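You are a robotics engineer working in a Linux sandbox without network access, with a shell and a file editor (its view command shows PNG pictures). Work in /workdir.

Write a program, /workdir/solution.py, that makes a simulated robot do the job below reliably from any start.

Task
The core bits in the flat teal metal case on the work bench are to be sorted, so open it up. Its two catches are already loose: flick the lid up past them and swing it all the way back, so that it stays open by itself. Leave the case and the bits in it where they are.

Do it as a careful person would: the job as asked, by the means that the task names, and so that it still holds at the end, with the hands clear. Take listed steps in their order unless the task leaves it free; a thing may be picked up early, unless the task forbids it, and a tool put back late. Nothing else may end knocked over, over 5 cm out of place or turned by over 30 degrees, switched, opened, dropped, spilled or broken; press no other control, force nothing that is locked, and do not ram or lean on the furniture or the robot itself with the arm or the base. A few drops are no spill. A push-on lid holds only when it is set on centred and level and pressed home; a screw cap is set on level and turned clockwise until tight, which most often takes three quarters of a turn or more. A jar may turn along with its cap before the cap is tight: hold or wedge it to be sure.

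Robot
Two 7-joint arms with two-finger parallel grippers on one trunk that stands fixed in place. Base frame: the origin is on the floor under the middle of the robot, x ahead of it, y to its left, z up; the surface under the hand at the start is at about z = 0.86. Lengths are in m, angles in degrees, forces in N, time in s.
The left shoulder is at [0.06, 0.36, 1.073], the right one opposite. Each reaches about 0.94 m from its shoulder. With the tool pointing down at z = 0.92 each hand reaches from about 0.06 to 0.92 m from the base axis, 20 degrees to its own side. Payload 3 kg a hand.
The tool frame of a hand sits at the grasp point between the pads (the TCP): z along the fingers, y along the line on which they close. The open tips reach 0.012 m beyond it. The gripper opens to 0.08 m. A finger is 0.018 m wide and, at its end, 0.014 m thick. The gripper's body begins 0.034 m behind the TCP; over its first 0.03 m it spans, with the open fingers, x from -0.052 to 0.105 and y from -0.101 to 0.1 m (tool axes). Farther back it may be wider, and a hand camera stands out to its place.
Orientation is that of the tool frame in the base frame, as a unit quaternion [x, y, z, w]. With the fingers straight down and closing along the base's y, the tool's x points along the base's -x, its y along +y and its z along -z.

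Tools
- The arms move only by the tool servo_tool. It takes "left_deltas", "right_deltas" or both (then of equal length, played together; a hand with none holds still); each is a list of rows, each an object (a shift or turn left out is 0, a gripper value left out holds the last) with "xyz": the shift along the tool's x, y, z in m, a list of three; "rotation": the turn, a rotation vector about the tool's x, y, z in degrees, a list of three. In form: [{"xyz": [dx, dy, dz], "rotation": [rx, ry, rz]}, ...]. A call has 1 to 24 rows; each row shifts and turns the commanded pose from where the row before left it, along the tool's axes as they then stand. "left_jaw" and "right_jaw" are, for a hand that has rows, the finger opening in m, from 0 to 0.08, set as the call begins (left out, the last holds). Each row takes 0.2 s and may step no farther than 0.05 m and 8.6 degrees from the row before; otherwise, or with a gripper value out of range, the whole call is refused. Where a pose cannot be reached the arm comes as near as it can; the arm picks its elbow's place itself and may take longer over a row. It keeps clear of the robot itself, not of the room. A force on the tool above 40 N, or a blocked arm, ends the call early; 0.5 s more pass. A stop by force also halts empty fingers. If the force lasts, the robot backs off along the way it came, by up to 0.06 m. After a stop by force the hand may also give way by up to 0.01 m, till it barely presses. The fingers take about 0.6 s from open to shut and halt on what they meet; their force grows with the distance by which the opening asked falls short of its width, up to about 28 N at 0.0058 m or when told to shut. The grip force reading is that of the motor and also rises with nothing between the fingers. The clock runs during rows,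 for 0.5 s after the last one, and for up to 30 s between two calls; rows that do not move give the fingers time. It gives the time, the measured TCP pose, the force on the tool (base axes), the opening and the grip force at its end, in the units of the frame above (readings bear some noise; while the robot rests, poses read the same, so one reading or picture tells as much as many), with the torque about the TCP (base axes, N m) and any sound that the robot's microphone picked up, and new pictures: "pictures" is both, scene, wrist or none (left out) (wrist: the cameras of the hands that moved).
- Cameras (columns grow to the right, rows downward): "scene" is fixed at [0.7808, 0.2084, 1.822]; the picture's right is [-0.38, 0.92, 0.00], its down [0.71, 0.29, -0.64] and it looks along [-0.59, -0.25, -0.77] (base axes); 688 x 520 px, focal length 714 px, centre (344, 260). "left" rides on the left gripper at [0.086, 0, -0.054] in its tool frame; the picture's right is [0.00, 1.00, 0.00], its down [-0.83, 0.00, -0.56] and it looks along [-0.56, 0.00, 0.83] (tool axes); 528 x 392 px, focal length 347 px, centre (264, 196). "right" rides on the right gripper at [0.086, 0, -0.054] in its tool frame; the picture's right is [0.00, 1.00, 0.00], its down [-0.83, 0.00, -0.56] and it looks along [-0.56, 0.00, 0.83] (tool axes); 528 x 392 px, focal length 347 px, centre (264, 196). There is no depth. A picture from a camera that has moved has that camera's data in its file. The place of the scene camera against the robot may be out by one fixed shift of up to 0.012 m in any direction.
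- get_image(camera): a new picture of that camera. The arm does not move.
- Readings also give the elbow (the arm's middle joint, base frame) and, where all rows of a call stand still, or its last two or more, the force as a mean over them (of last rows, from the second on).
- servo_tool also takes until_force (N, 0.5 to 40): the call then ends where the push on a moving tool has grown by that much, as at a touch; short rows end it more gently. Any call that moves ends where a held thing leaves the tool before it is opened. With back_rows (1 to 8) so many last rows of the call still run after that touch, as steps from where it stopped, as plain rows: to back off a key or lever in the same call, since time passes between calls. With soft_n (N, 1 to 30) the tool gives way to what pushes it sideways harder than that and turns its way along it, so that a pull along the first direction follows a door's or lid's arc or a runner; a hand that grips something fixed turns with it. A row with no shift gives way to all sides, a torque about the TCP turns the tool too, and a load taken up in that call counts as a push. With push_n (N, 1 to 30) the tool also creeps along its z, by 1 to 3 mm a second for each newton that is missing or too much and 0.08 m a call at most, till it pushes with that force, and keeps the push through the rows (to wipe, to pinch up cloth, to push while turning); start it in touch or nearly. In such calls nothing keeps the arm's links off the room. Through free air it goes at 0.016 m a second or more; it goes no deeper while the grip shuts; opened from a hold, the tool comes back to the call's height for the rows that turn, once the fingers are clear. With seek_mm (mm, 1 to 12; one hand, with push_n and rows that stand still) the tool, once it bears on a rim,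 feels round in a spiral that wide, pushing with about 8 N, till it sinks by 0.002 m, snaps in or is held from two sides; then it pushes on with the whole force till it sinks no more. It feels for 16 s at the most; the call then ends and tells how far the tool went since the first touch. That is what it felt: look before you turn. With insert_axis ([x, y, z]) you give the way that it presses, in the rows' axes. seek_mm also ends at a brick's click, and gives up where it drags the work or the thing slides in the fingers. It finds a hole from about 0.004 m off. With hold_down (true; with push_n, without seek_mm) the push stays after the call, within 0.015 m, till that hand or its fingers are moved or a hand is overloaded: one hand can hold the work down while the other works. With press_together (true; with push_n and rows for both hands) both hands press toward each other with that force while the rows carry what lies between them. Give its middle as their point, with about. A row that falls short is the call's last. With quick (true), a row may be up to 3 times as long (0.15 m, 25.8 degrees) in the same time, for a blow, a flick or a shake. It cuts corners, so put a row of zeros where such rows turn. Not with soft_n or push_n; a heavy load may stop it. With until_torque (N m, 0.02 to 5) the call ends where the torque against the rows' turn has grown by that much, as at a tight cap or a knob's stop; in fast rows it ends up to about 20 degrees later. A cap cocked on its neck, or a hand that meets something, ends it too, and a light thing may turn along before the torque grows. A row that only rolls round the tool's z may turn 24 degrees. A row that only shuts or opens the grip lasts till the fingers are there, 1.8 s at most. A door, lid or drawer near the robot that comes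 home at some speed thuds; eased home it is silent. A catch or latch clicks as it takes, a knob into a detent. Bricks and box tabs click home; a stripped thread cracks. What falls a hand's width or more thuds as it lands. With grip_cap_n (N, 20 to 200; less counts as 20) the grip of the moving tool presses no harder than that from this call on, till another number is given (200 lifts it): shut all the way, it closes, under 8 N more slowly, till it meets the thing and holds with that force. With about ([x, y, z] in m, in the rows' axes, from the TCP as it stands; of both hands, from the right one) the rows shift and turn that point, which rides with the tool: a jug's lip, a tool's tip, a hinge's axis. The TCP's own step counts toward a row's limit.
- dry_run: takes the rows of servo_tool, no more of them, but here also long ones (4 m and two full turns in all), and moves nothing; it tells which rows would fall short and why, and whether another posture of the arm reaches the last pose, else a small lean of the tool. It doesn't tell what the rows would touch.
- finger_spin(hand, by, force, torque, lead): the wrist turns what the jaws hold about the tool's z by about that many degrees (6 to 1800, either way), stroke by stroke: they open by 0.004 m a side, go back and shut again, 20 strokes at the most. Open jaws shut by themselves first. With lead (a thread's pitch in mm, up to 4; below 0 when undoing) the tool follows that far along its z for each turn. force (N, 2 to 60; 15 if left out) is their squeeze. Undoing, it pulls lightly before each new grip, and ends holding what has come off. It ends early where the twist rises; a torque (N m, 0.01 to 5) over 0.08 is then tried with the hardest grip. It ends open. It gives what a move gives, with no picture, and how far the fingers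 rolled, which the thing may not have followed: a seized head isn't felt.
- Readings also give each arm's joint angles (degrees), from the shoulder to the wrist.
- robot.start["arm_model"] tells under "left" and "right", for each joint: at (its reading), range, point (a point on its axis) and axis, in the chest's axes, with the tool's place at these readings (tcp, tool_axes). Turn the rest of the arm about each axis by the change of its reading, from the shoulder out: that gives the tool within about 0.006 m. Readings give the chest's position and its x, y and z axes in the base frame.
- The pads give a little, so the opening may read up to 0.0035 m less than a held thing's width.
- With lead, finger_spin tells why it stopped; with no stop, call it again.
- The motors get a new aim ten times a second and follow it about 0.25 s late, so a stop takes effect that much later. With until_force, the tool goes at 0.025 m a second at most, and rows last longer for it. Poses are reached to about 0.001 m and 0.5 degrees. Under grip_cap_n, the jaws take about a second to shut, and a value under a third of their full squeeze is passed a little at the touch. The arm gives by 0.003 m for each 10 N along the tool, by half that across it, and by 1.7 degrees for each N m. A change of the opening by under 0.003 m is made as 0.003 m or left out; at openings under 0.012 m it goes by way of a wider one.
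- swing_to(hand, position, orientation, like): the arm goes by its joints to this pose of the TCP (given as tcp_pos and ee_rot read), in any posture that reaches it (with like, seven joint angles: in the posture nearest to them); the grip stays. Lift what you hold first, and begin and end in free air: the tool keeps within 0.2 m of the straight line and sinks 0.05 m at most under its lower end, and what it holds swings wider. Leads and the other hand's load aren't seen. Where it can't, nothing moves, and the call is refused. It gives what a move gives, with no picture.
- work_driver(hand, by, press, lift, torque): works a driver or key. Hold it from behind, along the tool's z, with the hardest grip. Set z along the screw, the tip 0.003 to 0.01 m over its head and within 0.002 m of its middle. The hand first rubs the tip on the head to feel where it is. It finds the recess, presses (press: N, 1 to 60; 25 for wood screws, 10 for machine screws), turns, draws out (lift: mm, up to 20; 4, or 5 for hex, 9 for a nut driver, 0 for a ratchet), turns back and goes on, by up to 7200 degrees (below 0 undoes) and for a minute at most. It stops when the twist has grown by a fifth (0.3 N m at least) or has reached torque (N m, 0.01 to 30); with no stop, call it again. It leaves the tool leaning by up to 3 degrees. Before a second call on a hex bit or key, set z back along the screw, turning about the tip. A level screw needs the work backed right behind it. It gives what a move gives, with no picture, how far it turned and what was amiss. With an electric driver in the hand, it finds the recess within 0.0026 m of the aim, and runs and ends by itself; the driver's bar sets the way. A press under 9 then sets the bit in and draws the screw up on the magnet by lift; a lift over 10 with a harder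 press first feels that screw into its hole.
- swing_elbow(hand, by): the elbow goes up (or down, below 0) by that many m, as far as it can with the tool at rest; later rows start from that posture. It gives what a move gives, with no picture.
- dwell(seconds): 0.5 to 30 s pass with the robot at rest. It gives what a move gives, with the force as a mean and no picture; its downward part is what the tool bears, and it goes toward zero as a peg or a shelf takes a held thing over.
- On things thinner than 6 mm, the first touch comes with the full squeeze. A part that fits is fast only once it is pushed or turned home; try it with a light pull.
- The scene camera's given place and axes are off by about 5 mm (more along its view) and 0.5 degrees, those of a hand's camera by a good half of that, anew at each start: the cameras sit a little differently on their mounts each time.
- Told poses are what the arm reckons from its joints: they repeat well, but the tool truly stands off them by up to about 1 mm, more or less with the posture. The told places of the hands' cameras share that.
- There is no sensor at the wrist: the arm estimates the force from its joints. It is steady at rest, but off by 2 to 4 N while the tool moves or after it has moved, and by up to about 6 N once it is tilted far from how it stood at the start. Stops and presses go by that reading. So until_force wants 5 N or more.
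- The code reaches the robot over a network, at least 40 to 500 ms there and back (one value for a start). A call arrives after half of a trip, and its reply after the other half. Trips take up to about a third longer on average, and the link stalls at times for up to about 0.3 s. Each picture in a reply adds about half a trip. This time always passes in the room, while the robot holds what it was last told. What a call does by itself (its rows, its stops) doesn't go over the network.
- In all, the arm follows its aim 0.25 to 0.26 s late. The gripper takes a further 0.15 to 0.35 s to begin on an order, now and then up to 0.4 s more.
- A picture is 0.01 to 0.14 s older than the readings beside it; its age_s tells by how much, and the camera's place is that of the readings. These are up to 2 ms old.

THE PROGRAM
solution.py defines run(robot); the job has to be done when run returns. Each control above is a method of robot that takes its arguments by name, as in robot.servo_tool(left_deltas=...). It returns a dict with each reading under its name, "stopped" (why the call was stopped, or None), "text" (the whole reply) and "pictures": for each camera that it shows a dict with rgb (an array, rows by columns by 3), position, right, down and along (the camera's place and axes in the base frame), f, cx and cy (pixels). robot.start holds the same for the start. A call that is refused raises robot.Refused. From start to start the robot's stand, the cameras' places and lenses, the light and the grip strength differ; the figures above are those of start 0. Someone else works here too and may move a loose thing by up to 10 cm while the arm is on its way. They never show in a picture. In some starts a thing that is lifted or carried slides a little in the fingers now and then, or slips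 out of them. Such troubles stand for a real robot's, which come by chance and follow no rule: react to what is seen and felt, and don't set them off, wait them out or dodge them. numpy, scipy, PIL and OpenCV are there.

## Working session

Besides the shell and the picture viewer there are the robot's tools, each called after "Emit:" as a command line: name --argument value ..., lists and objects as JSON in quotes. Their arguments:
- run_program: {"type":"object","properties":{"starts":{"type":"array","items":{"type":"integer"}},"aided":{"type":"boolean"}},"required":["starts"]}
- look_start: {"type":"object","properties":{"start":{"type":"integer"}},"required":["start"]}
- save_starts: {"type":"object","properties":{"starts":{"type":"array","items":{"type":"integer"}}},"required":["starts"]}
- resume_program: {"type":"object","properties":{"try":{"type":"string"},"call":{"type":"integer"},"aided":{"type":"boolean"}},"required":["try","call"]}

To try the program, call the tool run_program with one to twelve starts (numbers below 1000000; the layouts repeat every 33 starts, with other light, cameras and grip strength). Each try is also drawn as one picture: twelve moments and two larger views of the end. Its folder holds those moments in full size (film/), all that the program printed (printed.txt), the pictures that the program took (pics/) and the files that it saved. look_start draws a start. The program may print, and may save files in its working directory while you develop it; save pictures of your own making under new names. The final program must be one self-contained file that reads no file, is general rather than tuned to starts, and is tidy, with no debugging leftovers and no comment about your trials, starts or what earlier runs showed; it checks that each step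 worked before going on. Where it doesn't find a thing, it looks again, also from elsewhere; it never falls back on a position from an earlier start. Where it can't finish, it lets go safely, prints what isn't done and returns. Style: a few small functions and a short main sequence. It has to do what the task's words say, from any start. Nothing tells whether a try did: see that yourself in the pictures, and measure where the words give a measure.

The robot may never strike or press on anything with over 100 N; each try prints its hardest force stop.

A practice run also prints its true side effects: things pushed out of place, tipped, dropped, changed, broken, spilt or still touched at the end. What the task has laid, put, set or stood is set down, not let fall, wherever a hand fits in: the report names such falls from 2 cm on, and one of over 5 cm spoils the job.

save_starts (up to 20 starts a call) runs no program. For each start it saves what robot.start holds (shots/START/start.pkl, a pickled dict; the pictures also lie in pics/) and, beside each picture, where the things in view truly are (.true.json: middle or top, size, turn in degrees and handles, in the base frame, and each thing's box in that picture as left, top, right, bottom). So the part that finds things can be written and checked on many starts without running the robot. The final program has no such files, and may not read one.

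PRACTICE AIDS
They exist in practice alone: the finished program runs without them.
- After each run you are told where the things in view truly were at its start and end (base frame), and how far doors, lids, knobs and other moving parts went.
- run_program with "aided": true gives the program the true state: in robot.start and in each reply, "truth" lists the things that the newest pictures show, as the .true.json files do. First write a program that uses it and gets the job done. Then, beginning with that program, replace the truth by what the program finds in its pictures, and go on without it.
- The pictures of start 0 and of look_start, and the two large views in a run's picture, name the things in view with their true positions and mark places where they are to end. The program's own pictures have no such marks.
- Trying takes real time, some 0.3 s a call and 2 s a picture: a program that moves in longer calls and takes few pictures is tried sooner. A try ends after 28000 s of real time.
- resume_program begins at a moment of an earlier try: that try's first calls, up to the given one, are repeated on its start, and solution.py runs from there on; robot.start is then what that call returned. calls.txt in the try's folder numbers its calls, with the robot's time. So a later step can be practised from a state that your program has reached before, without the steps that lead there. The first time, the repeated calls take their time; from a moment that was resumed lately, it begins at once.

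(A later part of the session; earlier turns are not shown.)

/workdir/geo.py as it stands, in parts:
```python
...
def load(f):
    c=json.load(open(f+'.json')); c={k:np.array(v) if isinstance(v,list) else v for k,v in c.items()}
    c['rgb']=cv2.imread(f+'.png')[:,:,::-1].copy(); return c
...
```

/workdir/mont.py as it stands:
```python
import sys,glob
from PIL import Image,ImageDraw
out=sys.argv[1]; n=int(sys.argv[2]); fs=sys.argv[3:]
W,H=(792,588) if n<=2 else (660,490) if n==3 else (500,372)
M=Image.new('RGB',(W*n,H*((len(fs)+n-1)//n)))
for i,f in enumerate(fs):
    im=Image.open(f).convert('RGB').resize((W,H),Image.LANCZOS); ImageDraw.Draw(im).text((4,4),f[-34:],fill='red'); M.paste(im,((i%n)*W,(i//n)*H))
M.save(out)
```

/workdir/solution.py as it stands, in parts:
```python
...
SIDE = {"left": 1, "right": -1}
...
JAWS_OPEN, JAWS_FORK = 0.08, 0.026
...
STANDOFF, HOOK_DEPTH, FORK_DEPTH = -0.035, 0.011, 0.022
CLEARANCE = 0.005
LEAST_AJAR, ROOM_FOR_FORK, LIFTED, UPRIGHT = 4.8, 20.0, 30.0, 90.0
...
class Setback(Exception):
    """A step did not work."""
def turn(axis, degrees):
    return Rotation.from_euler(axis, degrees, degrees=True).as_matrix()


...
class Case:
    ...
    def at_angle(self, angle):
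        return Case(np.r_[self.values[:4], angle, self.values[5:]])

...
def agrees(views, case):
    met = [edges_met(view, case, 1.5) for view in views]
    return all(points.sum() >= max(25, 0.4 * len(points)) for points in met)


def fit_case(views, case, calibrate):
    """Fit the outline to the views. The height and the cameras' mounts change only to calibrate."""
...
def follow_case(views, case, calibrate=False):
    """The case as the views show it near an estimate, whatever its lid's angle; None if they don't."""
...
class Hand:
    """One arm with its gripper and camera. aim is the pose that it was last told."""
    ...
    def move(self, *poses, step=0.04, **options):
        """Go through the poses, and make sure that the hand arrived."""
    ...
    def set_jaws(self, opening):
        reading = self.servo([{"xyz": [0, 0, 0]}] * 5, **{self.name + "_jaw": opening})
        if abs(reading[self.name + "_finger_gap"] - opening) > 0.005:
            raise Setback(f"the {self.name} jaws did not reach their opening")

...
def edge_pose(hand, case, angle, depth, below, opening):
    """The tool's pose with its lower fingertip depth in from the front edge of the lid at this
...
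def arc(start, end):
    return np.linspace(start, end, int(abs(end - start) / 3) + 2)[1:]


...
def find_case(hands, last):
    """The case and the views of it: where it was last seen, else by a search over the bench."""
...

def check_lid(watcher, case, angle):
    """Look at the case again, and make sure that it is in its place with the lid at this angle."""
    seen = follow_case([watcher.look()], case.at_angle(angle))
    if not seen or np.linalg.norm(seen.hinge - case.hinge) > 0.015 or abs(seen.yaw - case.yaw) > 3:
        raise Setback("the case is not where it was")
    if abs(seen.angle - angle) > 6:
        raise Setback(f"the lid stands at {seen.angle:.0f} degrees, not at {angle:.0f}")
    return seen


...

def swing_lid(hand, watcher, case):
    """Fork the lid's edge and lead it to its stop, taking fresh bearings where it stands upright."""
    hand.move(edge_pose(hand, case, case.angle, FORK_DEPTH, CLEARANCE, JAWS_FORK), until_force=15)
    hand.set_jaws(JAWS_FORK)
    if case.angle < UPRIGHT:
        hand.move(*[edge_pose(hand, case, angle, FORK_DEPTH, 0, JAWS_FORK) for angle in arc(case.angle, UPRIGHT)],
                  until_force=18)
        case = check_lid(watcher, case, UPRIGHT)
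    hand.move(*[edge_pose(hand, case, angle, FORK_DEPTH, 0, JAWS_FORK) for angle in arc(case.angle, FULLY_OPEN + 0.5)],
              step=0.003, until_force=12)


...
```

View /workdir/m.png

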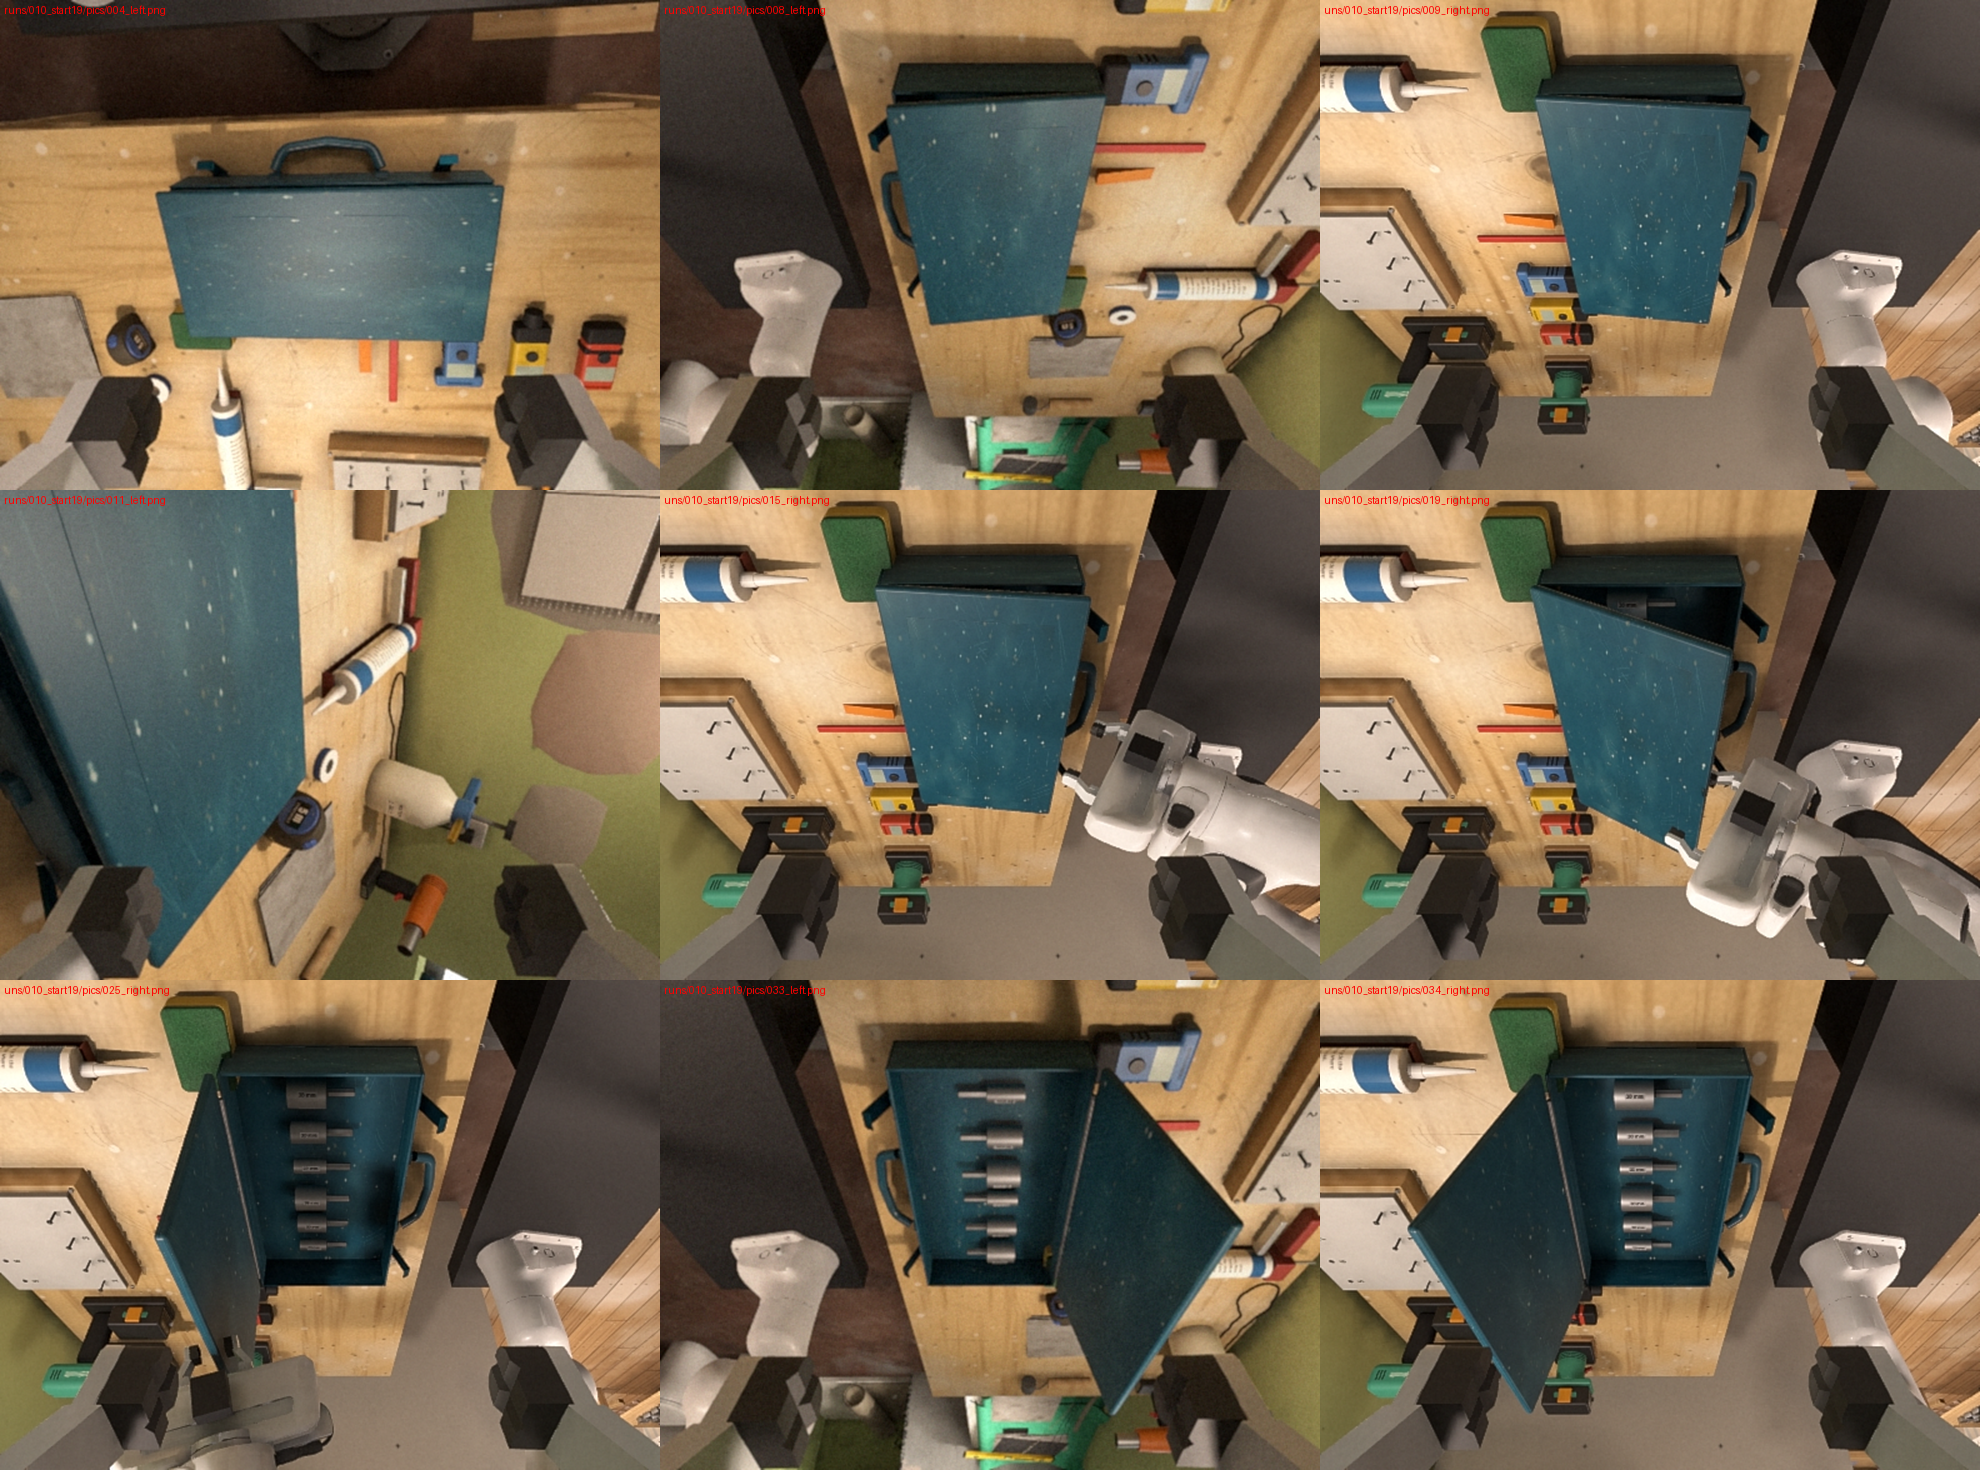

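```bash
cd /workdir && python3 - <<'EOF'
s = open('solution_v1.py').read()
old = s[s.index('def check_lid('):s.index('def swing_lid(')]
new = '''def check_lid(watcher, case, angle, leeway=0.015):
    """Look at the case again, and make sure that it is in its place with the lid at this angle."""
    seen = follow_case([watcher.look()], case.at_angle(angle))
    if not seen or np.linalg.norm(seen.hinge - case.hinge) > leeway or abs(seen.yaw - case.yaw) > 3:
        raise Setback("the case is not where it was")
    if abs(seen.angle - angle) > 6:
        raise Setback(f"the lid stands at {seen.angle:.0f} degrees, not at {angle:.0f}")
    return seen


def lift_lid(hand, watcher, case, views):
    """Slip a fingertip into the gap and lift the lid well past the catches."""
    place, axes = edge_pose(hand, case, case.angle, STANDOFF, CLEARANCE, JAWS_OPEN)
    hand.move((place + [0, 0, 0.12], axes))
    views = views + [hand.look()]
    case = fit_case(views, case, calibrate=True)
    if not agrees(views, case):
        raise Setback("the case is not where it was")
    if case.angle < LEAST_AJAR:
        raise Setback("the gap under the lid is too narrow for a finger")

    place, axes = edge_pose(hand, case, case.angle, STANDOFF, CLEARANCE, JAWS_OPEN)
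    for height in (0.04, 0):
        hand.move((place + [0, 0, height], axes), until_force=12)
        check_lid(watcher, case, case.angle, leeway=0.004)
    hand.move(edge_pose(hand, case, case.angle, HOOK_DEPTH, CLEARANCE, JAWS_OPEN), step=0.005, until_force=10)
    hand.move(*[edge_pose(hand, case, angle, HOOK_DEPTH, 0, JAWS_OPEN) for angle in arc(case.angle, LIFTED)],
              until_force=18)
    return check_lid(watcher, case, LIFTED)


'''
open('clean.py','w').write(s.replace(old,new))
EOF
cat > mkharness.py <<'EOF'
import pickle, sys, json
tests = json.loads(sys.argv[1])
keys = {}
for st, t in tests.items():
    d = pickle.load(open(f'shots/{st}/start.pkl','rb'))
    keys[tuple(round(float(v),3) for v in list(d['left_tcp_pos'])+list(d['right_tcp_pos']))] = t
H = '''

# ---- practice harness
KEYS = %r
_run = run
def run(robot):
    g = globals()
    k = np.r_[robot.start["left_tcp_pos"], robot.start["right_tcp_pos"]]
    test = KEYS[min(KEYS, key=lambda q: np.linalg.norm(k - q))]
    print("TEST", test)
    kind = test[0]
    look0 = Hand.look
    n = [0]
    if kind == "shift":
        def look(self):
            v = look0(self); n[0] += 1
            if n[0] <= test[3]:
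                v.eye = v.eye + [test[1], test[2], 0]
            return v
        Hand.look = look
    if kind == "blind":
        def look(self):
            v = look0(self); n[0] += 1
            if n[0] <= test[1]:
                v.teal *= 0; v.warmth *= 0; v.tint *= 0
            return v
        Hand.look = look
    if kind == "miss":
        lift0 = lift_lid
        def lift(*a):
            n[0] += 1
            g["HOOK_DEPTH"] = test[1] if n[0] == 1 else 0.011
            return lift0(*a)
        g["lift_lid"] = lift
    if kind == "break":
        check0 = check_lid
        todo = list(test[1:])
        def check(w, c, angle, **kw):
            s = check0(w, c, angle, **kw)
            if angle in todo:
                todo.remove(angle); raise Setback("forced")
            return s
        g["check_lid"] = check
    if kind == "right":
        g["choose_hands"] = lambda hands, case: (hands["right"], hands["left"])
    if kind == "shove":
        hands = {name: Hand(robot, name) for name in SIDE}
        case, views = find_case(hands, None)
        side, fx, dist = test[1:4]
        h = hands["left" if side > 0 else "right"]
        ax = np.array([[-1,0,0],[0,1,0],[0,0,-1.]])
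        p = np.array([case.hinge[0] - fx, side * 0.24, 0.885])
        h.move((p + [0,0,0.25], ax)); h.set_jaws(0.0)
        ax2 = turn("x", -side * 35) @ turn("z", 0) @ ax
        h.move((p + [0,0,0.1], ax2), (p, ax2))
        h.move((p + [0, -side * (dist + 0.02), 0], ax2), step=0.006)
        h.move((p + [0, -side * (dist - 0.02), 0], ax2), (p + [0, 0, 0.3], ax)); h.set_jaws(0.08)
        init0 = Hand.__init__
        def init(self, robot, name):
            init0(self, robot, name); self.aim = hands[name].aim
        Hand.__init__ = init
    find0 = find_case
    def find(*a):
        c, v = find0(*a); print("found", c.values[:5].round(3)); return c, v
    g["find_case"] = find
    _run(robot)
''' % keys
open('solution.py','w').write(open('clean.py').read() + H)
EOF
python3 mkharness.py '{"0":["shift",0.06,0.05,3],"1":["shift",-0.05,-0.07,4],"2":["miss",-0.012],"3":["break",30.0,90.0],"4":["right"],"5":["blind",3]}' && python3 -c "import ast;ast.parse(open('solution.py').read())"
```

```text
(no output)
```

Emit:
run_program --starts '[0,1,2,3,4,5]'

```text
start 0: the program ran to its end; ended at 93 s after 41 calls; force stops 0; side effects: none; picture: runs/011_start0/film.png
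truly, at the start (base frame, m): drill bit case lid middle [0.38, 0.0, 0.942], turned to 6.2 degrees (shut 0.0, open 105.0); battery release catch middle [0.57, 0.53, 0.996], turned to -0.0 degrees (shut 0.0, open 12.0); drill direction switch middle [0.846, 0.408, 1.02], turned to 0.0 degrees (shut 0.0, open 50.0); battery pack middle [0.57, 0.57, 0.994], turned -90.0 degrees; sponge middle [0.51, -0.21, 0.876]; damp meter button middle [0.542, 0.29, 0.891], slid to -0.0 (shut 0.0, open 0.003); drill driver middle [0.785, 0.37, 0.956], turned -90.0 degrees; laser measure button middle [0.542, 0.39, 0.891], slid to -0.0 (shut 0.0, open 0.003); tape measure middle [0.53, -0.33, 0.893], turned -160.0 degrees; damp meter middle [0.546, 0.29, 0.874], turned -90.0 degrees; stud finder button middle [0.542, 0.19, 0.891], slid to -0.0 (shut 0.0, open 0.003); board screw 1 middle [0.77, 0.2, 0.932], slid to 0.0 (shut 0.0, open 0.02); battery gauge button middle [0.708, 0.39, 0.896], slid to -0.0 (shut 0.0, open 0.003); laser measure middle [0.55, 0.39, 0.874], turned -90.0 degrees; battery release catch middle [0.764, 0.33, 0.907], turned to -0.0 degrees (shut 0.0, open 12.0); battery pack middle [0.764, 0.37, 0.905], turned -90.0 degrees
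truly, at the end (base frame, m): drill bit case lid middle [0.525, 0.0, 1.029], turned to 104.8 degrees (shut 0.0, open 105.0); battery release catch middle [0.57, 0.53, 0.996], turned to -0.0 degrees (shut 0.0, open 12.0); battery pack middle [0.57, 0.57, 0.994], turned -90.0 degrees; tape measure middle [0.53, -0.33, 0.893], turned -160.0 degrees
truly, parts that move: drill bit case lid turns from 0 (shut) to 105 (open) degrees: 6.2 at the start, 6.2 to 104.8 on the way, 104.8 at the end; battery release catch turns from 0 (shut) to 12 (open) degrees: -0 at the start, -0 to -0 on the way, -0 at the end; drill direction switch turns from 0 (shut) to 50 (open) degrees: 0 at the start, 0 to 0 on the way, 0 at the end; damp meter button slides from 0 (shut) to 3 (open) mm: -0 at the start, -0 to -0 on the way, -0 at the end; laser measure button slides from 0 (shut) to 3 (open) mm: -0 at the start, -0 to -0 on the way, -0 at the end; stud finder button slides from 0 (shut) to 3 (open) mm: -0 at the start, -0 to -0 on the way, -0 at the end; board screw 1 slides from 0 (shut) to 20 (open) mm: 0 at the start, 0 to 0 on the way, 0 at the end; battery gauge button slides from 0 (shut) to 3 (open) mm: -0 at the start, -0 to -0 on the way, -0 at the end
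TEST ['shift', 0.06, 0.05, 3]
found [ 0.549  0.048  0.92  -0.027  6.186]
Setback: the case is not where it was.
found [ 4.890e-01 -2.000e-03  9.200e-01 -1.700e-02  6.039e+00]
found [ 4.90000e-01 -1.00000e-03  9.20000e-01 -1.90000e-01  1.05152e+02]
Done: the lid stays open by itself at 105.2 degrees.

start 1: the program ran to its end; ended at 90 s after 43 calls; force stops 0; side effects: none; picture: runs/011_start1/film.png
truly, at the start (base frame, m): drill bit case lid middle [0.48, 0.0, 0.942], turned to 6.2 degrees (shut 0.0, open 105.0)
truly, at the end (base frame, m): drill bit case lid middle [0.625, 0.0, 1.029], turned to 105.0 degrees (shut 0.0, open 105.0); battery release catch middle [0.67, 0.53, 0.996], turned to -0.0 degrees (shut 0.0, open 12.0); battery pack middle [0.67, 0.57, 0.994], turned -90.0 degrees; tape measure middle [0.63, -0.33, 0.893], turned -160.0 degrees
truly, parts that move: drill bit case lid turns from 0 (shut) to 105 (open) degrees: 6.2 at the start, 6.2 to 105 on the way, 105 at the end; drill bit case left catch turns from 0 (shut) to 80 (open) degrees: 25 at the start, 25 to 25.1 on the way, 25.1 at the end; drill bit case handle turns from -60 (shut) to 25 (open) degrees: 22.4 at the start, 22.4 to 22.7 on the way, 22.7 at the end; drill bit case right catch turns from 0 (shut) to 80 (open) degrees: 25 at the start, 25 to 25.1 on the way, 25.1 at the end; stud finder button slides from 0 (shut) to 3 (open) mm: -0 at the start, -0 to -0 on the way, -0 at the end; battery release catch turns from 0 (shut) to 12 (open) degrees: -0 at the start, -0 to -0 on the way, -0 at the end; laser measure button slides from 0 (shut) to 3 (open) mm: -0 at the start, -0 to -0 on the way, -0 at the end; damp meter button slides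 from 0 (shut) to 3 (open) mm: -0 at the start, -0 to -0 on the way, -0 at the end
TEST ['shift', -0.05, -0.07, 4]
found [ 0.54  -0.07   0.924 -0.045  5.947]
Setback: the case is not where it was.
found [ 0.59   0.     0.924 -0.054  6.093]
found [  0.591   0.      0.924  -0.124 105.132]
Done: the lid stays open by itself at 105.1 degrees.

start 2: the program ran to its end; ended at 85 s after 42 calls; force stops 0; side effects: none; picture: runs/011_start2/film.png
truly, at the start (base frame, m): drill bit case lid middle [0.43, 0.0, 0.942], turned to 6.2 degrees (shut 0.0, open 105.0); damp meter button middle [0.592, 0.29, 0.891], slid to -0.0 (shut 0.0, open 0.003); stud finder button middle [0.592, 0.19, 0.891], slid to -0.0 (shut 0.0, open 0.003); battery release catch middle [0.62, 0.53, 0.996], turned to -0.0 degrees (shut 0.0, open 12.0); damp meter middle [0.596, 0.29, 0.874], turned -90.0 degrees; laser measure button middle [0.592, 0.39, 0.891], slid to -0.0 (shut 0.0, open 0.003); stud finder middle [0.6, 0.19, 0.874], turned -90.0 degrees
truly, at the end (base frame, m): drill bit case lid middle [0.575, 0.0, 1.029], turned to 105.0 degrees (shut 0.0, open 105.0); battery release catch middle [0.62, 0.53, 0.996], turned to -0.0 degrees (shut 0.0, open 12.0); battery pack middle [0.62, 0.57, 0.994], turned -90.0 degrees; tape measure middle [0.58, -0.33, 0.893], turned -160.0 degrees; laser measure button middle [0.592, 0.39, 0.891], slid to -0.0 (shut 0.0, open 0.003); damp meter button middle [0.592, 0.29, 0.891], slid to -0.0 (shut 0.0, open 0.003)
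truly, parts that move: drill bit case lid turns from 0 (shut) to 105 (open) degrees: 6.2 at the start, 6.2 to 105 on the way, 105 at the end; damp meter button slides from 0 (shut) to 3 (open) mm: -0 at the start, -0 to -0 on the way, -0 at the end; stud finder button slides from 0 (shut) to 3 (open) mm: -0 at the start, -0 to -0 on the way, -0 at the end; battery release catch turns from 0 (shut) to 12 (open) degrees: -0 at the start, -0 to -0 on the way, -0 at the end; laser measure button slides from 0 (shut) to 3 (open) mm: -0 at the start, -0 to -0 on the way, -0 at the end; drill bit case handle turns from -60 (shut) to 25 (open) degrees: 22.4 at the start, 22.4 to 22.7 on the way, 22.7 at the end; drill bit case left catch turns from 0 (shut) to 80 (open) degrees: 25 at the start, 25 to 25.1 on the way, 25.1 at the end; drill bit case right catch turns from 0 (shut) to 80 (open) degrees: 25 at the start, 25 to 25.1 on the way, 25.1 at the end
TEST ['miss', -0.012]
found [ 5.400e-01 -1.000e-03  9.240e-01 -0.000e+00  6.068e+00]
Setback: the lid stands at 6 degrees, not at 30.
found [ 5.400e-01 -0.000e+00  9.240e-01  1.000e-03  5.793e+00]
found [5.41000e-01 0.00000e+00 9.24000e-01 2.50000e-02 1.05344e+02]
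Done: the lid stays open by itself at 105.3 degrees.

start 3: the program ran to its end; ended at 109 s after 45 calls; force stops 0; side effects: none; picture: runs/011_start3/film.png
truly, at the start (base frame, m): drill bit case lid middle [0.38, 0.0, 0.942], turned to 6.2 degrees (shut 0.0, open 105.0); stud finder button middle [0.542, 0.19, 0.891], slid to -0.0 (shut 0.0, open 0.003); board screw 1 middle [0.77, 0.2, 0.932], slid to 0.0 (shut 0.0, open 0.02); board screw 2 middle [0.77, 0.14, 0.932], slid to 0.0 (shut 0.0, open 0.02); damp meter button middle [0.542, 0.29, 0.891], slid to -0.0 (shut 0.0, open 0.003); stud finder middle [0.55, 0.19, 0.874], turned -90.0 degrees; drill trigger middle [0.814, 0.37, 0.978], slid to -0.0 (shut 0.0, open 0.007); board screw 3 middle [0.77, 0.08, 0.932], slid to 0.0 (shut 0.0, open 0.02); damp meter middle [0.546, 0.29, 0.874], turned -90.0 degrees; drill driver middle [0.785, 0.37, 0.956], turned -90.0 degrees; sponge middle [0.51, -0.21, 0.876]; battery release catch middle [0.57, 0.53, 0.996], turned to -0.0 degrees (shut 0.0, open 12.0); battery release catch middle [0.764, 0.33, 0.907], turned to -0.0 degrees (shut 0.0, open 12.0); laser measure button middle [0.542, 0.39, 0.891], slid to -0.0 (shut 0.0, open 0.003); carpenter's pencil middle [0.58, 0.09, 0.863], turned -180.0 degrees; board screw 4 middle [0.77, 0.02, 0.932], slid to 0.0 (shut 0.0, open 0.02)
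truly, at the end (base frame, m): drill bit case lid middle [0.526, 0.0, 1.029], turned to 104.4 degrees (shut 0.0, open 105.0); battery release catch middle [0.57, 0.53, 0.996], turned to -0.0 degrees (shut 0.0, open 12.0); battery pack middle [0.57, 0.57, 0.994], turned -90.0 degrees; tape measure middle [0.53, -0.33, 0.893], turned -160.0 degrees
truly, parts that move: drill bit case lid turns from 0 (shut) to 105 (open) degrees: 6.2 at the start, 6.2 to 104.4 on the way, 104.4 at the end; stud finder button slides from 0 (shut) to 3 (open) mm: -0 at the start, -0 to -0 on the way, -0 at the end; board screw 1 slides from 0 (shut) to 20 (open) mm: 0 at the start, 0 to 0 on the way, 0 at the end; board screw 2 slides from 0 (shut) to 20 (open) mm: 0 at the start, 0 to 0 on the way, 0 at the end; damp meter button slides from 0 (shut) to 3 (open) mm: -0 at the start, -0 to -0 on the way, -0 at the end; drill trigger slides from 0 (shut) to 7 (open) mm: -0 at the start, -0 to -0 on the way, -0 at the end; board screw 3 slides from 0 (shut) to 20 (open) mm: 0 at the start, 0 to 0 on the way, 0 at the end; battery release catch turns from 0 (shut) to 12 (open) degrees: -0 at the start, -0 to -0 on the way, -0 at the end
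TEST ['break', 30.0, 90.0]
found [ 4.880e-01 -2.000e-03  9.220e-01  2.100e-01  6.167e+00]
Setback: forced.
found [ 4.8900e-01 -2.0000e-03  9.2200e-01  2.0600e-01  2.9995e+01]
Setback: forced.
found [ 4.9100e-01 -3.0000e-03  9.2200e-01 -6.0900e-01  8.8182e+01]
found [ 4.91000e-01 -2.00000e-03  9.22000e-01 -4.43000e-01  1.04997e+02]
Done: the lid stays open by itself at 105.0 degrees.

start 4: the program ran to its end; ended at 60 s after 27 calls; force stops 0; side effects: none; picture: runs/011_start4/film.png
truly, at the start (base frame, m): drill bit case lid middle [0.48, 0.0, 0.942], turned to 6.2 degrees (shut 0.0, open 105.0); battery release catch middle [0.67, 0.53, 0.996], turned to -0.0 degrees (shut 0.0, open 12.0); tape measure middle [0.63, -0.33, 0.893], turned -160.0 degrees; damp meter button middle [0.642, 0.29, 0.891], slid to -0.0 (shut 0.0, open 0.003); battery pack middle [0.67, 0.57, 0.994], turned -90.0 degrees; laser measure button middle [0.642, 0.39, 0.891], slid to -0.0 (shut 0.0, open 0.003); sponge middle [0.61, -0.21, 0.876]; battery gauge button middle [0.614, 0.59, 0.985], slid to -0.0 (shut 0.0, open 0.003); stud finder button middle [0.642, 0.19, 0.891], slid to -0.0 (shut 0.0, open 0.003); damp meter middle [0.646, 0.29, 0.874], turned -90.0 degrees
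truly, at the end (base frame, m): drill bit case lid middle [0.625, 0.0, 1.029], turned to 104.9 degrees (shut 0.0, open 105.0); battery release catch middle [0.67, 0.53, 0.996], turned to -0.0 degrees (shut 0.0, open 12.0); battery pack middle [0.67, 0.57, 0.994], turned -90.0 degrees; tape measure middle [0.63, -0.33, 0.893], turned -160.0 degrees; laser measure button middle [0.642, 0.39, 0.891], slid to -0.0 (shut 0.0, open 0.003); damp meter button middle [0.642, 0.29, 0.891], slid to -0.0 (shut 0.0, open 0.003)
truly, parts that move: drill bit case lid turns from 0 (shut) to 105 (open) degrees: 6.2 at the start, 6.2 to 104.9 on the way, 104.9 at the end; battery release catch turns from 0 (shut) to 12 (open) degrees: -0 at the start, -0 to -0 on the way, -0 at the end; damp meter button slides from 0 (shut) to 3 (open) mm: -0 at the start, -0 to -0 on the way, -0 at the end; laser measure button slides from 0 (shut) to 3 (open) mm: -0 at the start, -0 to -0 on the way, -0 at the end; battery gauge button slides from 0 (shut) to 3 (open) mm: -0 at the start, -0 to -0 on the way, -0 at the end; stud finder button slides from 0 (shut) to 3 (open) mm: -0 at the start, -0 to -0 on the way, -0 at the end; drill bit case handle turns from -60 (shut) to 25 (open) degrees: 22.4 at the start, 22.4 to 22.6 on the way, 22.6 at the end; drill bit case left catch turns from 0 (shut) to 80 (open) degrees: 25 at the start, 25 to 25.1 on the way, 25.1 at the end
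TEST ['right']
found [ 5.900e-01 -1.000e-03  9.250e-01 -1.160e-01  6.273e+00]
found [  0.591  -0.      0.925  -0.261 105.361]
Done: the lid stays open by itself at 105.4 degrees.

start 5: the program ran to its end; ended at 109 s after 43 calls; force stops 0; side effects: none; picture: runs/011_start5/film.png
truly, at the start (base frame, m): drill bit case lid middle [0.43, 0.0, 0.942], turned to 6.2 degrees (shut 0.0, open 105.0); sponge middle [0.56, -0.21, 0.876]; stud finder button middle [0.592, 0.19, 0.891], slid to -0.0 (shut 0.0, open 0.003); tape measure middle [0.58, -0.33, 0.893], turned -160.0 degrees
truly, at the end (base frame, m): drill bit case lid middle [0.575, 0.0, 1.029], turned to 104.9 degrees (shut 0.0, open 105.0); battery release catch middle [0.62, 0.53, 0.996], turned to -0.0 degrees (shut 0.0, open 12.0); battery pack middle [0.62, 0.57, 0.994], turned -90.0 degrees; tape measure middle [0.58, -0.33, 0.893], turned -160.0 degrees
truly, parts that move: drill bit case lid turns from 0 (shut) to 105 (open) degrees: 6.2 at the start, 6.2 to 104.9 on the way, 104.9 at the end; stud finder button slides from 0 (shut) to 3 (open) mm: -0 at the start, -0 to -0 on the way, -0 at the end; drill bit case right catch turns from 0 (shut) to 80 (open) degrees: 25 at the start, 25 to 25.1 on the way, 25.1 at the end; drill bit case left catch turns from 0 (shut) to 80 (open) degrees: 25 at the start, 25 to 25.1 on the way, 25.1 at the end; battery release catch turns from 0 (shut) to 12 (open) degrees: -0 at the start, -0 to -0 on the way, -0 at the end; damp meter button slides from 0 (shut) to 3 (open) mm: -0 at the start, -0 to -0 on the way, -0 at the end; laser measure button slides from 0 (shut) to 3 (open) mm: -0 at the start, -0 to -0 on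 the way, -0 at the end; drill bit case handle turns from -60 (shut) to 25 (open) degrees: 22.4 at the start, 22.4 to 22.6 on the way, 22.6 at the end
TEST ['blind', 3]
found [5.400e-01 0.000e+00 9.240e-01 6.000e-03 6.333e+00]
found [ 5.41000e-01  1.00000e-03  9.24000e-01 -9.00000e-03  1.05507e+02]
Done: the lid stays open by itself at 105.5 degrees.
```

```bash
cd /workdir && python3 mkharness.py '{"1":["shove",1,0.11,0.09],"7":["shove",-1,0.11,0.09],"2":["shove",1,0.2,0.06],"18":["shove",-1,0.2,0.06],"14":["blind",1000]}' && python3 -c "import ast;ast.parse(open('solution.py').read())"
```

```text
(no output)
```

Emit:
run_program --starts '[1,7,2,18,14]'

```text
start 1: the program ran to its end; ended at 82 s after 48 calls; force stops 0; side effects: case was pushed out of place; grout sponge was pushed out of place; picture: runs/012_start1/film.png
truly, at the start (base frame, m): drill bit case lid middle [0.48, 0.0, 0.942], turned to 6.2 degrees (shut 0.0, open 105.0)
truly, at the end (base frame, m): drill bit case lid middle [0.485, -0.086, 0.934], turned to 2.4 degrees (shut 0.0, open 105.0); damp meter button middle [0.642, 0.29, 0.891], slid to -0.0 (shut 0.0, open 0.003); stud finder button middle [0.642, 0.19, 0.891], slid to -0.0 (shut 0.0, open 0.003); tape measure middle [0.635, -0.351, 0.893], turned -172.0 degrees
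truly, parts that move: drill bit case lid turns from 0 (shut) to 105 (open) degrees: 6.2 at the start, 2.4 to 6.2 on the way, 2.4 at the end; laser measure button slides from 0 (shut) to 3 (open) mm: -0 at the start, -0 to -0 on the way, -0 at the end; damp meter button slides from 0 (shut) to 3 (open) mm: -0 at the start, -0 to -0 on the way, -0 at the end; battery release catch turns from 0 (shut) to 12 (open) degrees: -0 at the start, -0 to -0 on the way, -0 at the end; drill bit case left catch turns from 0 (shut) to 80 (open) degrees: 25 at the start, 25 to 25 on the way, 25 at the end; stud finder button slides from 0 (shut) to 3 (open) mm: -0 at the start, -0 to -0 on the way, -0 at the end; drill bit case handle turns from -60 (shut) to 25 (open) degrees: 22.4 at the start, 22.4 to 22.4 on the way, 22.4 at the end; battery release catch turns from 0 (shut) to 12 (open) degrees: -0 at the start, -0 to -0 on the way, -0 at the end
TEST ['shove', 1, 0.11, 0.09]
found [ 0.596 -0.083  0.924  1.717  2.337]
Setback: the gap under the lid is too narrow for a finger.
found [ 0.596 -0.082  0.924  1.745  2.328]
Setback: the gap under the lid is too narrow for a finger.
found [ 0.596 -0.083  0.924  1.724  2.385]
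Setback: the gap under the lid is too narrow for a finger.
found [ 0.596 -0.083  0.924  1.743  2.405]
Setback: the gap under the lid is too narrow for a finger.
found [ 0.596 -0.082  0.924  1.746  2.365]
Not done: the lid was not seen all the way back.

start 7: the program crashed; ended at 21 s after 10 calls; force stops 1, the hardest at 40 N; side effects: none; picture: runs/012_start7/film.png
truly, at the start (base frame, m): drill bit case lid middle [0.48, 0.0, 0.942], turned to 6.2 degrees (shut 0.0, open 105.0); tape measure middle [0.63, -0.33, 0.893], turned -160.0 degrees; battery release catch middle [0.67, 0.53, 0.996], turned to -0.0 degrees (shut 0.0, open 12.0); sponge middle [0.61, -0.21, 0.876]; damp meter button middle [0.642, 0.29, 0.891], slid to -0.0 (shut 0.0, open 0.003); stud finder button middle [0.642, 0.19, 0.891], slid to -0.0 (shut 0.0, open 0.003); laser measure button middle [0.642, 0.39, 0.891], slid to -0.0 (shut 0.0, open 0.003); damp meter middle [0.646, 0.29, 0.874], turned -90.0 degrees; battery pack middle [0.67, 0.57, 0.994], turned -90.0 degrees; stud finder middle [0.65, 0.19, 0.874], turned -90.0 degrees; thread tape middle [0.74, -0.32, 0.868], turned 180.0 degrees; laser measure middle [0.65, 0.39, 0.874], turned -90.0 degrees
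truly, at the end (base frame, m): drill bit case lid middle [0.48, 0.0, 0.942], turned to 6.2 degrees (shut 0.0, open 105.0); sponge middle [0.61, -0.21, 0.876]; drill bit case right catch middle [0.351, -0.148, 0.907], turned to 25.0 degrees (shut 0.0, open 80.0); tape measure middle [0.63, -0.33, 0.893], turned -160.0 degrees; drill bit case middle [0.48, 0.0, 0.892], turned -90.0 degrees; thread tape middle [0.74, -0.32, 0.868], turned 180.0 degrees; drill bit case handle middle [0.335, -0.001, 0.885], turned to 22.4 degrees (shut -60.0, open 25.0); levelling wedge middle [0.66, 0.045, 0.868], turned 180.0 degrees; small vinyl tile middle [0.666, -0.52, 0.867], turned -176.0 degrees; small vinyl tile middle [0.668, -0.52, 0.864], turned -178.0 degrees; small vinyl tile middle [0.67, -0.52, 0.861], turned 180.0 degrees; loaded sealant cartridge middle [0.819, -0.19, 0.888], turned 180.0 degrees; carpenter's pencil middle [0.68, 0.09, 0.863], turned 180.0 degrees; drill bit case left catch middle [0.351, 0.147, 0.907], turned to 25.0 degrees (shut 0.0, open 80.0); battery pack middle [0.67, 0.57, 0.994], turned -90.0 degrees; laser measure button middle [0.642, 0.39, 0.891], slid to -0.0 (shut 0.0, open 0.003)
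truly, parts that move: drill bit case lid turns from 0 (shut) to 105 (open) degrees: 6.2 at the start, 6.2 to 6.2 on the way, 6.2 at the end; battery release catch turns from 0 (shut) to 12 (open) degrees: -0 at the start, -0 to -0 on the way, -0 at the end; damp meter button slides from 0 (shut) to 3 (open) mm: -0 at the start, -0 to -0 on the way, -0 at the end; stud finder button slides from 0 (shut) to 3 (open) mm: -0 at the start, -0 to -0 on the way, -0 at the end; laser measure button slides from 0 (shut) to 3 (open) mm: -0 at the start, -0 to -0 on the way, -0 at the end; drill bit case right catch turns from 0 (shut) to 80 (open) degrees: 25 at the start, 25 to 25 on the way, 25 at the end; drill bit case handle turns from -60 (shut) to 25 (open) degrees: 22.4 at the start, 22.4 to 22.4 on the way, 22.4 at the end; drill bit case left catch turns from 0 (shut) to 80 (open) degrees: 25 at the start, 25 to 25 on the way, 25 at the end
TEST ['shove', -1, 0.11, 0.09]
Traceback (most recent call last):
  File "solution.py", line 483, in run
    h.move((p + [0,0,0.1], ax2), (p, ax2))
    ~~~~~~^^^^^^^^^^^^^^^^^^^^^^^^^^^^^^^^
  File "solution.py", line 266, in move
    raise Setback(f"the {self.name} hand was stopped: {reading['stopped']}")
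<run_path>.Setback: the right hand was stopped: stopped in row 10 (right hand): the force on the tool passed its limit at 40 N (the readings are from after the stop); the commanded pose is now the measured one

start 2: the program crashed; ended at 21 s after 11 calls; force stops 1, the hardest at 40 N; side effects: none; picture: runs/012_start2/film.png
truly, at the start (base frame, m): drill bit case lid middle [0.43, 0.0, 0.942], turned to 6.2 degrees (shut 0.0, open 105.0); damp meter button middle [0.592, 0.29, 0.891], slid to -0.0 (shut 0.0, open 0.003); stud finder button middle [0.592, 0.19, 0.891], slid to -0.0 (shut 0.0, open 0.003); battery release catch middle [0.62, 0.53, 0.996], turned to -0.0 degrees (shut 0.0, open 12.0); damp meter middle [0.596, 0.29, 0.874], turned -90.0 degrees; laser measure button middle [0.592, 0.39, 0.891], slid to -0.0 (shut 0.0, open 0.003); stud finder middle [0.6, 0.19, 0.874], turned -90.0 degrees
truly, at the end (base frame, m): drill bit case lid middle [0.429, 0.0, 0.935], turned to 2.9 degrees (shut 0.0, open 105.0); drill bit case left catch middle [0.301, 0.147, 0.907], turned to 25.0 degrees (shut 0.0, open 80.0); drill bit case handle middle [0.285, -0.001, 0.885], turned to 22.4 degrees (shut -60.0, open 25.0); drill bit case middle [0.43, 0.0, 0.892], turned -90.0 degrees; stud finder button middle [0.592, 0.19, 0.891], slid to -0.0 (shut 0.0, open 0.003); damp meter button middle [0.592, 0.29, 0.891], slid to -0.0 (shut 0.0, open 0.003); damp meter middle [0.596, 0.29, 0.874], turned -90.0 degrees; stud finder middle [0.6, 0.19, 0.874], turned -90.0 degrees; laser measure button middle [0.592, 0.39, 0.891], slid to -0.0 (shut 0.0, open 0.003); laser measure middle [0.6, 0.39, 0.874], turned -90.0 degrees;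 levelling wedge middle [0.61, 0.045, 0.868], turned 180.0 degrees; carpenter's pencil middle [0.63, 0.09, 0.863], turned 180.0 degrees; drill bit case right catch middle [0.301, -0.148, 0.907], turned to 25.0 degrees (shut 0.0, open 80.0); battery release catch middle [0.62, 0.53, 0.996], turned to -0.0 degrees (shut 0.0, open 12.0); palm sander middle [0.62, 0.57, 0.915], turned -90.0 degrees; tape measure middle [0.58, -0.33, 0.893], turned -160.0 degrees
truly, parts that move: drill bit case lid turns from 0 (shut) to 105 (open) degrees: 6.2 at the start, 2.9 to 6.2 on the way, 2.9 at the end; damp meter button slides from 0 (shut) to 3 (open) mm: -0 at the start, -0 to -0 on the way, -0 at the end; stud finder button slides from 0 (shut) to 3 (open) mm: -0 at the start, -0 to -0 on the way, -0 at the end; battery release catch turns from 0 (shut) to 12 (open) degrees: -0 at the start, -0 to -0 on the way, -0 at the end; laser measure button slides from 0 (shut) to 3 (open) mm: -0 at the start, -0 to -0 on the way, -0 at the end; drill bit case left catch turns from 0 (shut) to 80 (open) degrees: 25 at the start, 25 to 25 on the way, 25 at the end; drill bit case handle turns from -60 (shut) to 25 (open) degrees: 22.4 at the start, 22.4 to 22.4 on the way, 22.4 at the end; drill bit case right catch turns from 0 (shut) to 80 (open) degrees: 25 at the start, 25 to 25 on the way, 25 at the end
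TEST ['shove', 1, 0.2, 0.06]
Traceback (most recent call last):
  File "solution.py", line 484, in run
    h.move((p + [0, -side * (dist + 0.02), 0], ax2), step=0.006)
    ~~~~~~^^^^^^^^^^^^^^^^^^^^^^^^^^^^^^^^^^^^^^^^^^^^^^^^^^^^^^
  File "solution.py", line 266, in move
    raise Setback(f"the {self.name} hand was stopped: {reading['stopped']}")
<run_path>.Setback: the left hand was stopped: stopped in row 3 (left hand): the force on the tool passed its limit at 40 N (the readings are from after the stop); the commanded pose is now the measured one

start 18: the program crashed; ended at 20 s after 10 calls; force stops 0; side effects: none; picture: runs/012_start18/film.png
truly, at the start (base frame, m): drill bit case lid middle [0.38, 0.0, 0.942], turned to 6.2 degrees (shut 0.0, open 105.0)
truly, at the end (base frame, m): drill bit case lid middle [0.38, 0.0, 0.942], turned to 6.2 degrees (shut 0.0, open 105.0); drill bit case right catch middle [0.251, -0.148, 0.907], turned to 25.0 degrees (shut 0.0, open 80.0); 38 mm diamond core bit middle [0.38, -0.157, 0.882], turned -180.0 degrees; sponge middle [0.51, -0.21, 0.876]; drill bit case handle middle [0.235, -0.001, 0.885], turned to 22.4 degrees (shut -60.0, open 25.0); tape measure middle [0.53, -0.33, 0.893], turned -160.0 degrees; drill bit case middle [0.38, 0.0, 0.892], turned -90.0 degrees; thread tape middle [0.64, -0.32, 0.868], turned -180.0 degrees; drill bit case left catch middle [0.251, 0.148, 0.907], turned to 25.0 degrees (shut 0.0, open 80.0); battery release catch middle [0.57, 0.53, 0.996], turned to -0.0 degrees (shut 0.0, open 12.0); levelling wedge middle [0.56, 0.045, 0.868], turned -180.0 degrees; small vinyl tile middle [0.566, -0.52, 0.867], turned -176.0 degrees; small vinyl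 tile middle [0.568, -0.52, 0.864], turned -178.0 degrees; small vinyl tile middle [0.57, -0.52, 0.861], turned 180.0 degrees; battery pack middle [0.57, 0.57, 0.994], turned -90.0 degrees; laser measure button middle [0.542, 0.39, 0.891], slid to -0.0 (shut 0.0, open 0.003)
truly, parts that move: drill bit case lid turns from 0 (shut) to 105 (open) degrees: 6.2 at the start, 6.2 to 6.2 on the way, 6.2 at the end; battery release catch turns from 0 (shut) to 12 (open) degrees: -0 at the start, -0 to -0 on the way, -0 at the end; laser measure button slides from 0 (shut) to 3 (open) mm: -0 at the start, -0 to -0 on the way, -0 at the end; damp meter button slides from 0 (shut) to 3 (open) mm: -0 at the start, -0 to -0 on the way, -0 at the end; drill bit case right catch turns from 0 (shut) to 80 (open) degrees: 25 at the start, 25 to 25 on the way, 25 at the end; drill bit case handle turns from -60 (shut) to 25 (open) degrees: 22.4 at the start, 22.4 to 22.4 on the way, 22.4 at the end; drill bit case left catch turns from 0 (shut) to 80 (open) degrees: 25 at the start, 25 to 25 on the way, 25 at the end
TEST ['shove', -1, 0.2, 0.06]
Traceback (most recent call last):
  File "solution.py", line 483, in run
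    h.move((p + [0,0,0.1], ax2), (p, ax2))
    ~~~~~~^^^^^^^^^^^^^^^^^^^^^^^^^^^^^^^^
  File "solution.py", line 270, in move
    raise Setback(f"the {self.name} hand fell short")
<run_path>.Setback: the right hand fell short

start 14: the program ran to its end; ended at 117 s after 60 calls; force stops 0; side effects: none; picture: runs/012_start14/film.png
truly, at the start (base frame, m): drill bit case lid middle [0.43, 0.0, 0.942], turned to 6.2 degrees (shut 0.0, open 105.0); drill bit case right catch middle [0.301, -0.148, 0.907], turned to 25.0 degrees (shut 0.0, open 80.0); stud finder button middle [0.592, 0.19, 0.891], slid to -0.0 (shut 0.0, open 0.003); damp meter button middle [0.592, 0.29, 0.891], slid to -0.0 (shut 0.0, open 0.003); sponge middle [0.56, -0.21, 0.876]
truly, at the end (base frame, m): drill bit case lid middle [0.43, 0.0, 0.942], turned to 6.2 degrees (shut 0.0, open 105.0); tape measure middle [0.58, -0.33, 0.893], turned -160.0 degrees; thread tape middle [0.69, -0.32, 0.868], turned -180.0 degrees
truly, parts that move: drill bit case lid turns from 0 (shut) to 105 (open) degrees: 6.2 at the start, 6.2 to 6.2 on the way, 6.2 at the end; drill bit case right catch turns from 0 (shut) to 80 (open) degrees: 25 at the start, 25 to 25 on the way, 25 at the end; stud finder button slides from 0 (shut) to 3 (open) mm: -0 at the start, -0 to -0 on the way, -0 at the end; damp meter button slides from 0 (shut) to 3 (open) mm: -0 at the start, -0 to -0 on the way, -0 at the end; drill bit case left catch turns from 0 (shut) to 80 (open) degrees: 25 at the start, 25 to 25 on the way, 25 at the end
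TEST ['blind', 1000]
Setback: the case was not found.
Setback: the case was not found.
Setback: the case was not found.
Setback: the case was not found.
Setback: the case was not found.
Not done: the lid was not seen all the way back.
```

View /workdir/runs/012_start2/film.png

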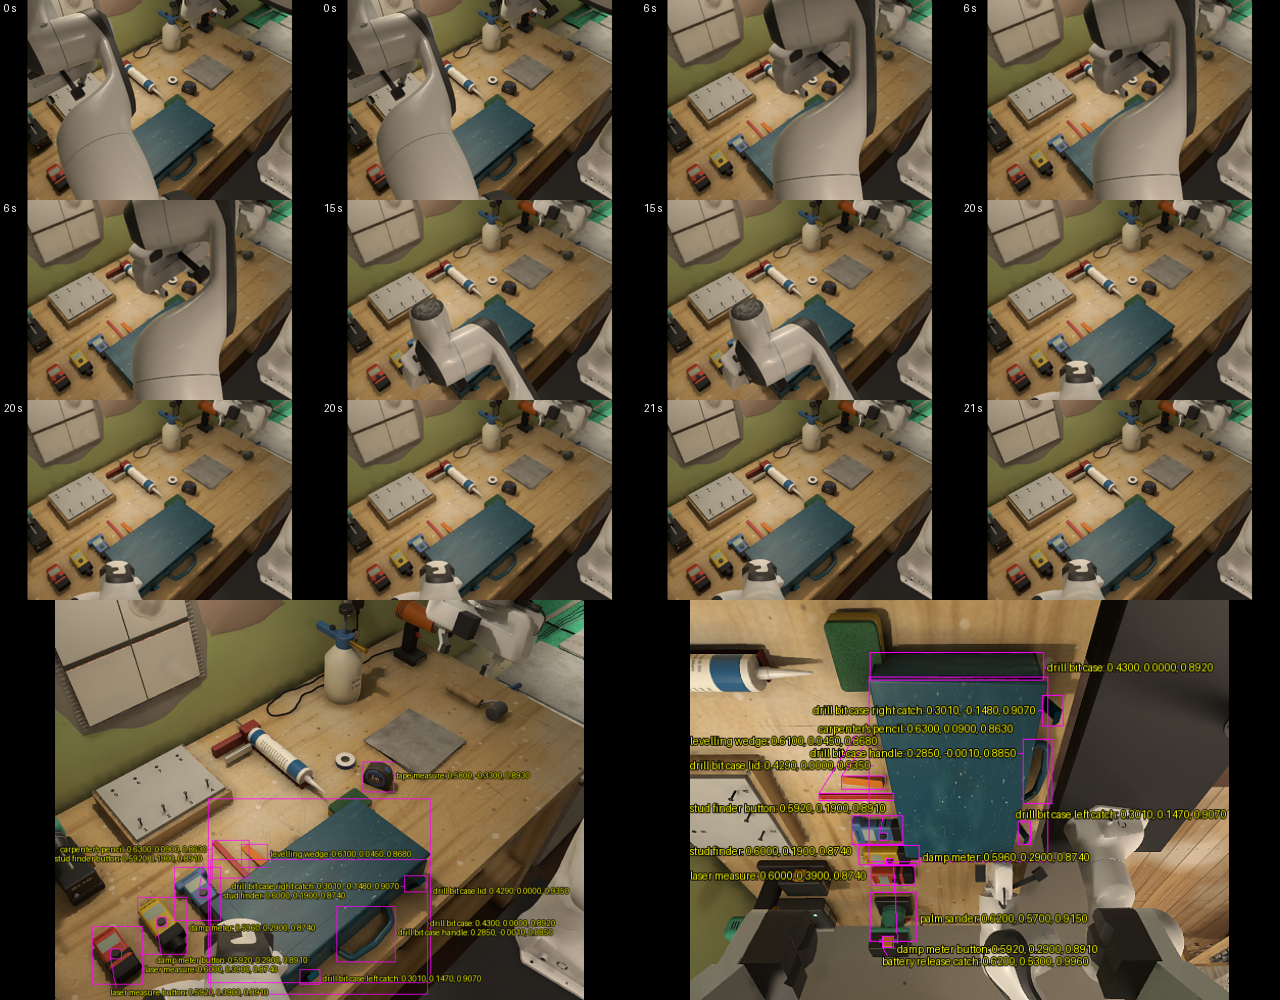

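```bash
cd /workdir && cp clean.py solution.py && python3 mont.py m.png 3 runs/012_start1/film/0[1-6]*.png
```

```text
(no output)
```

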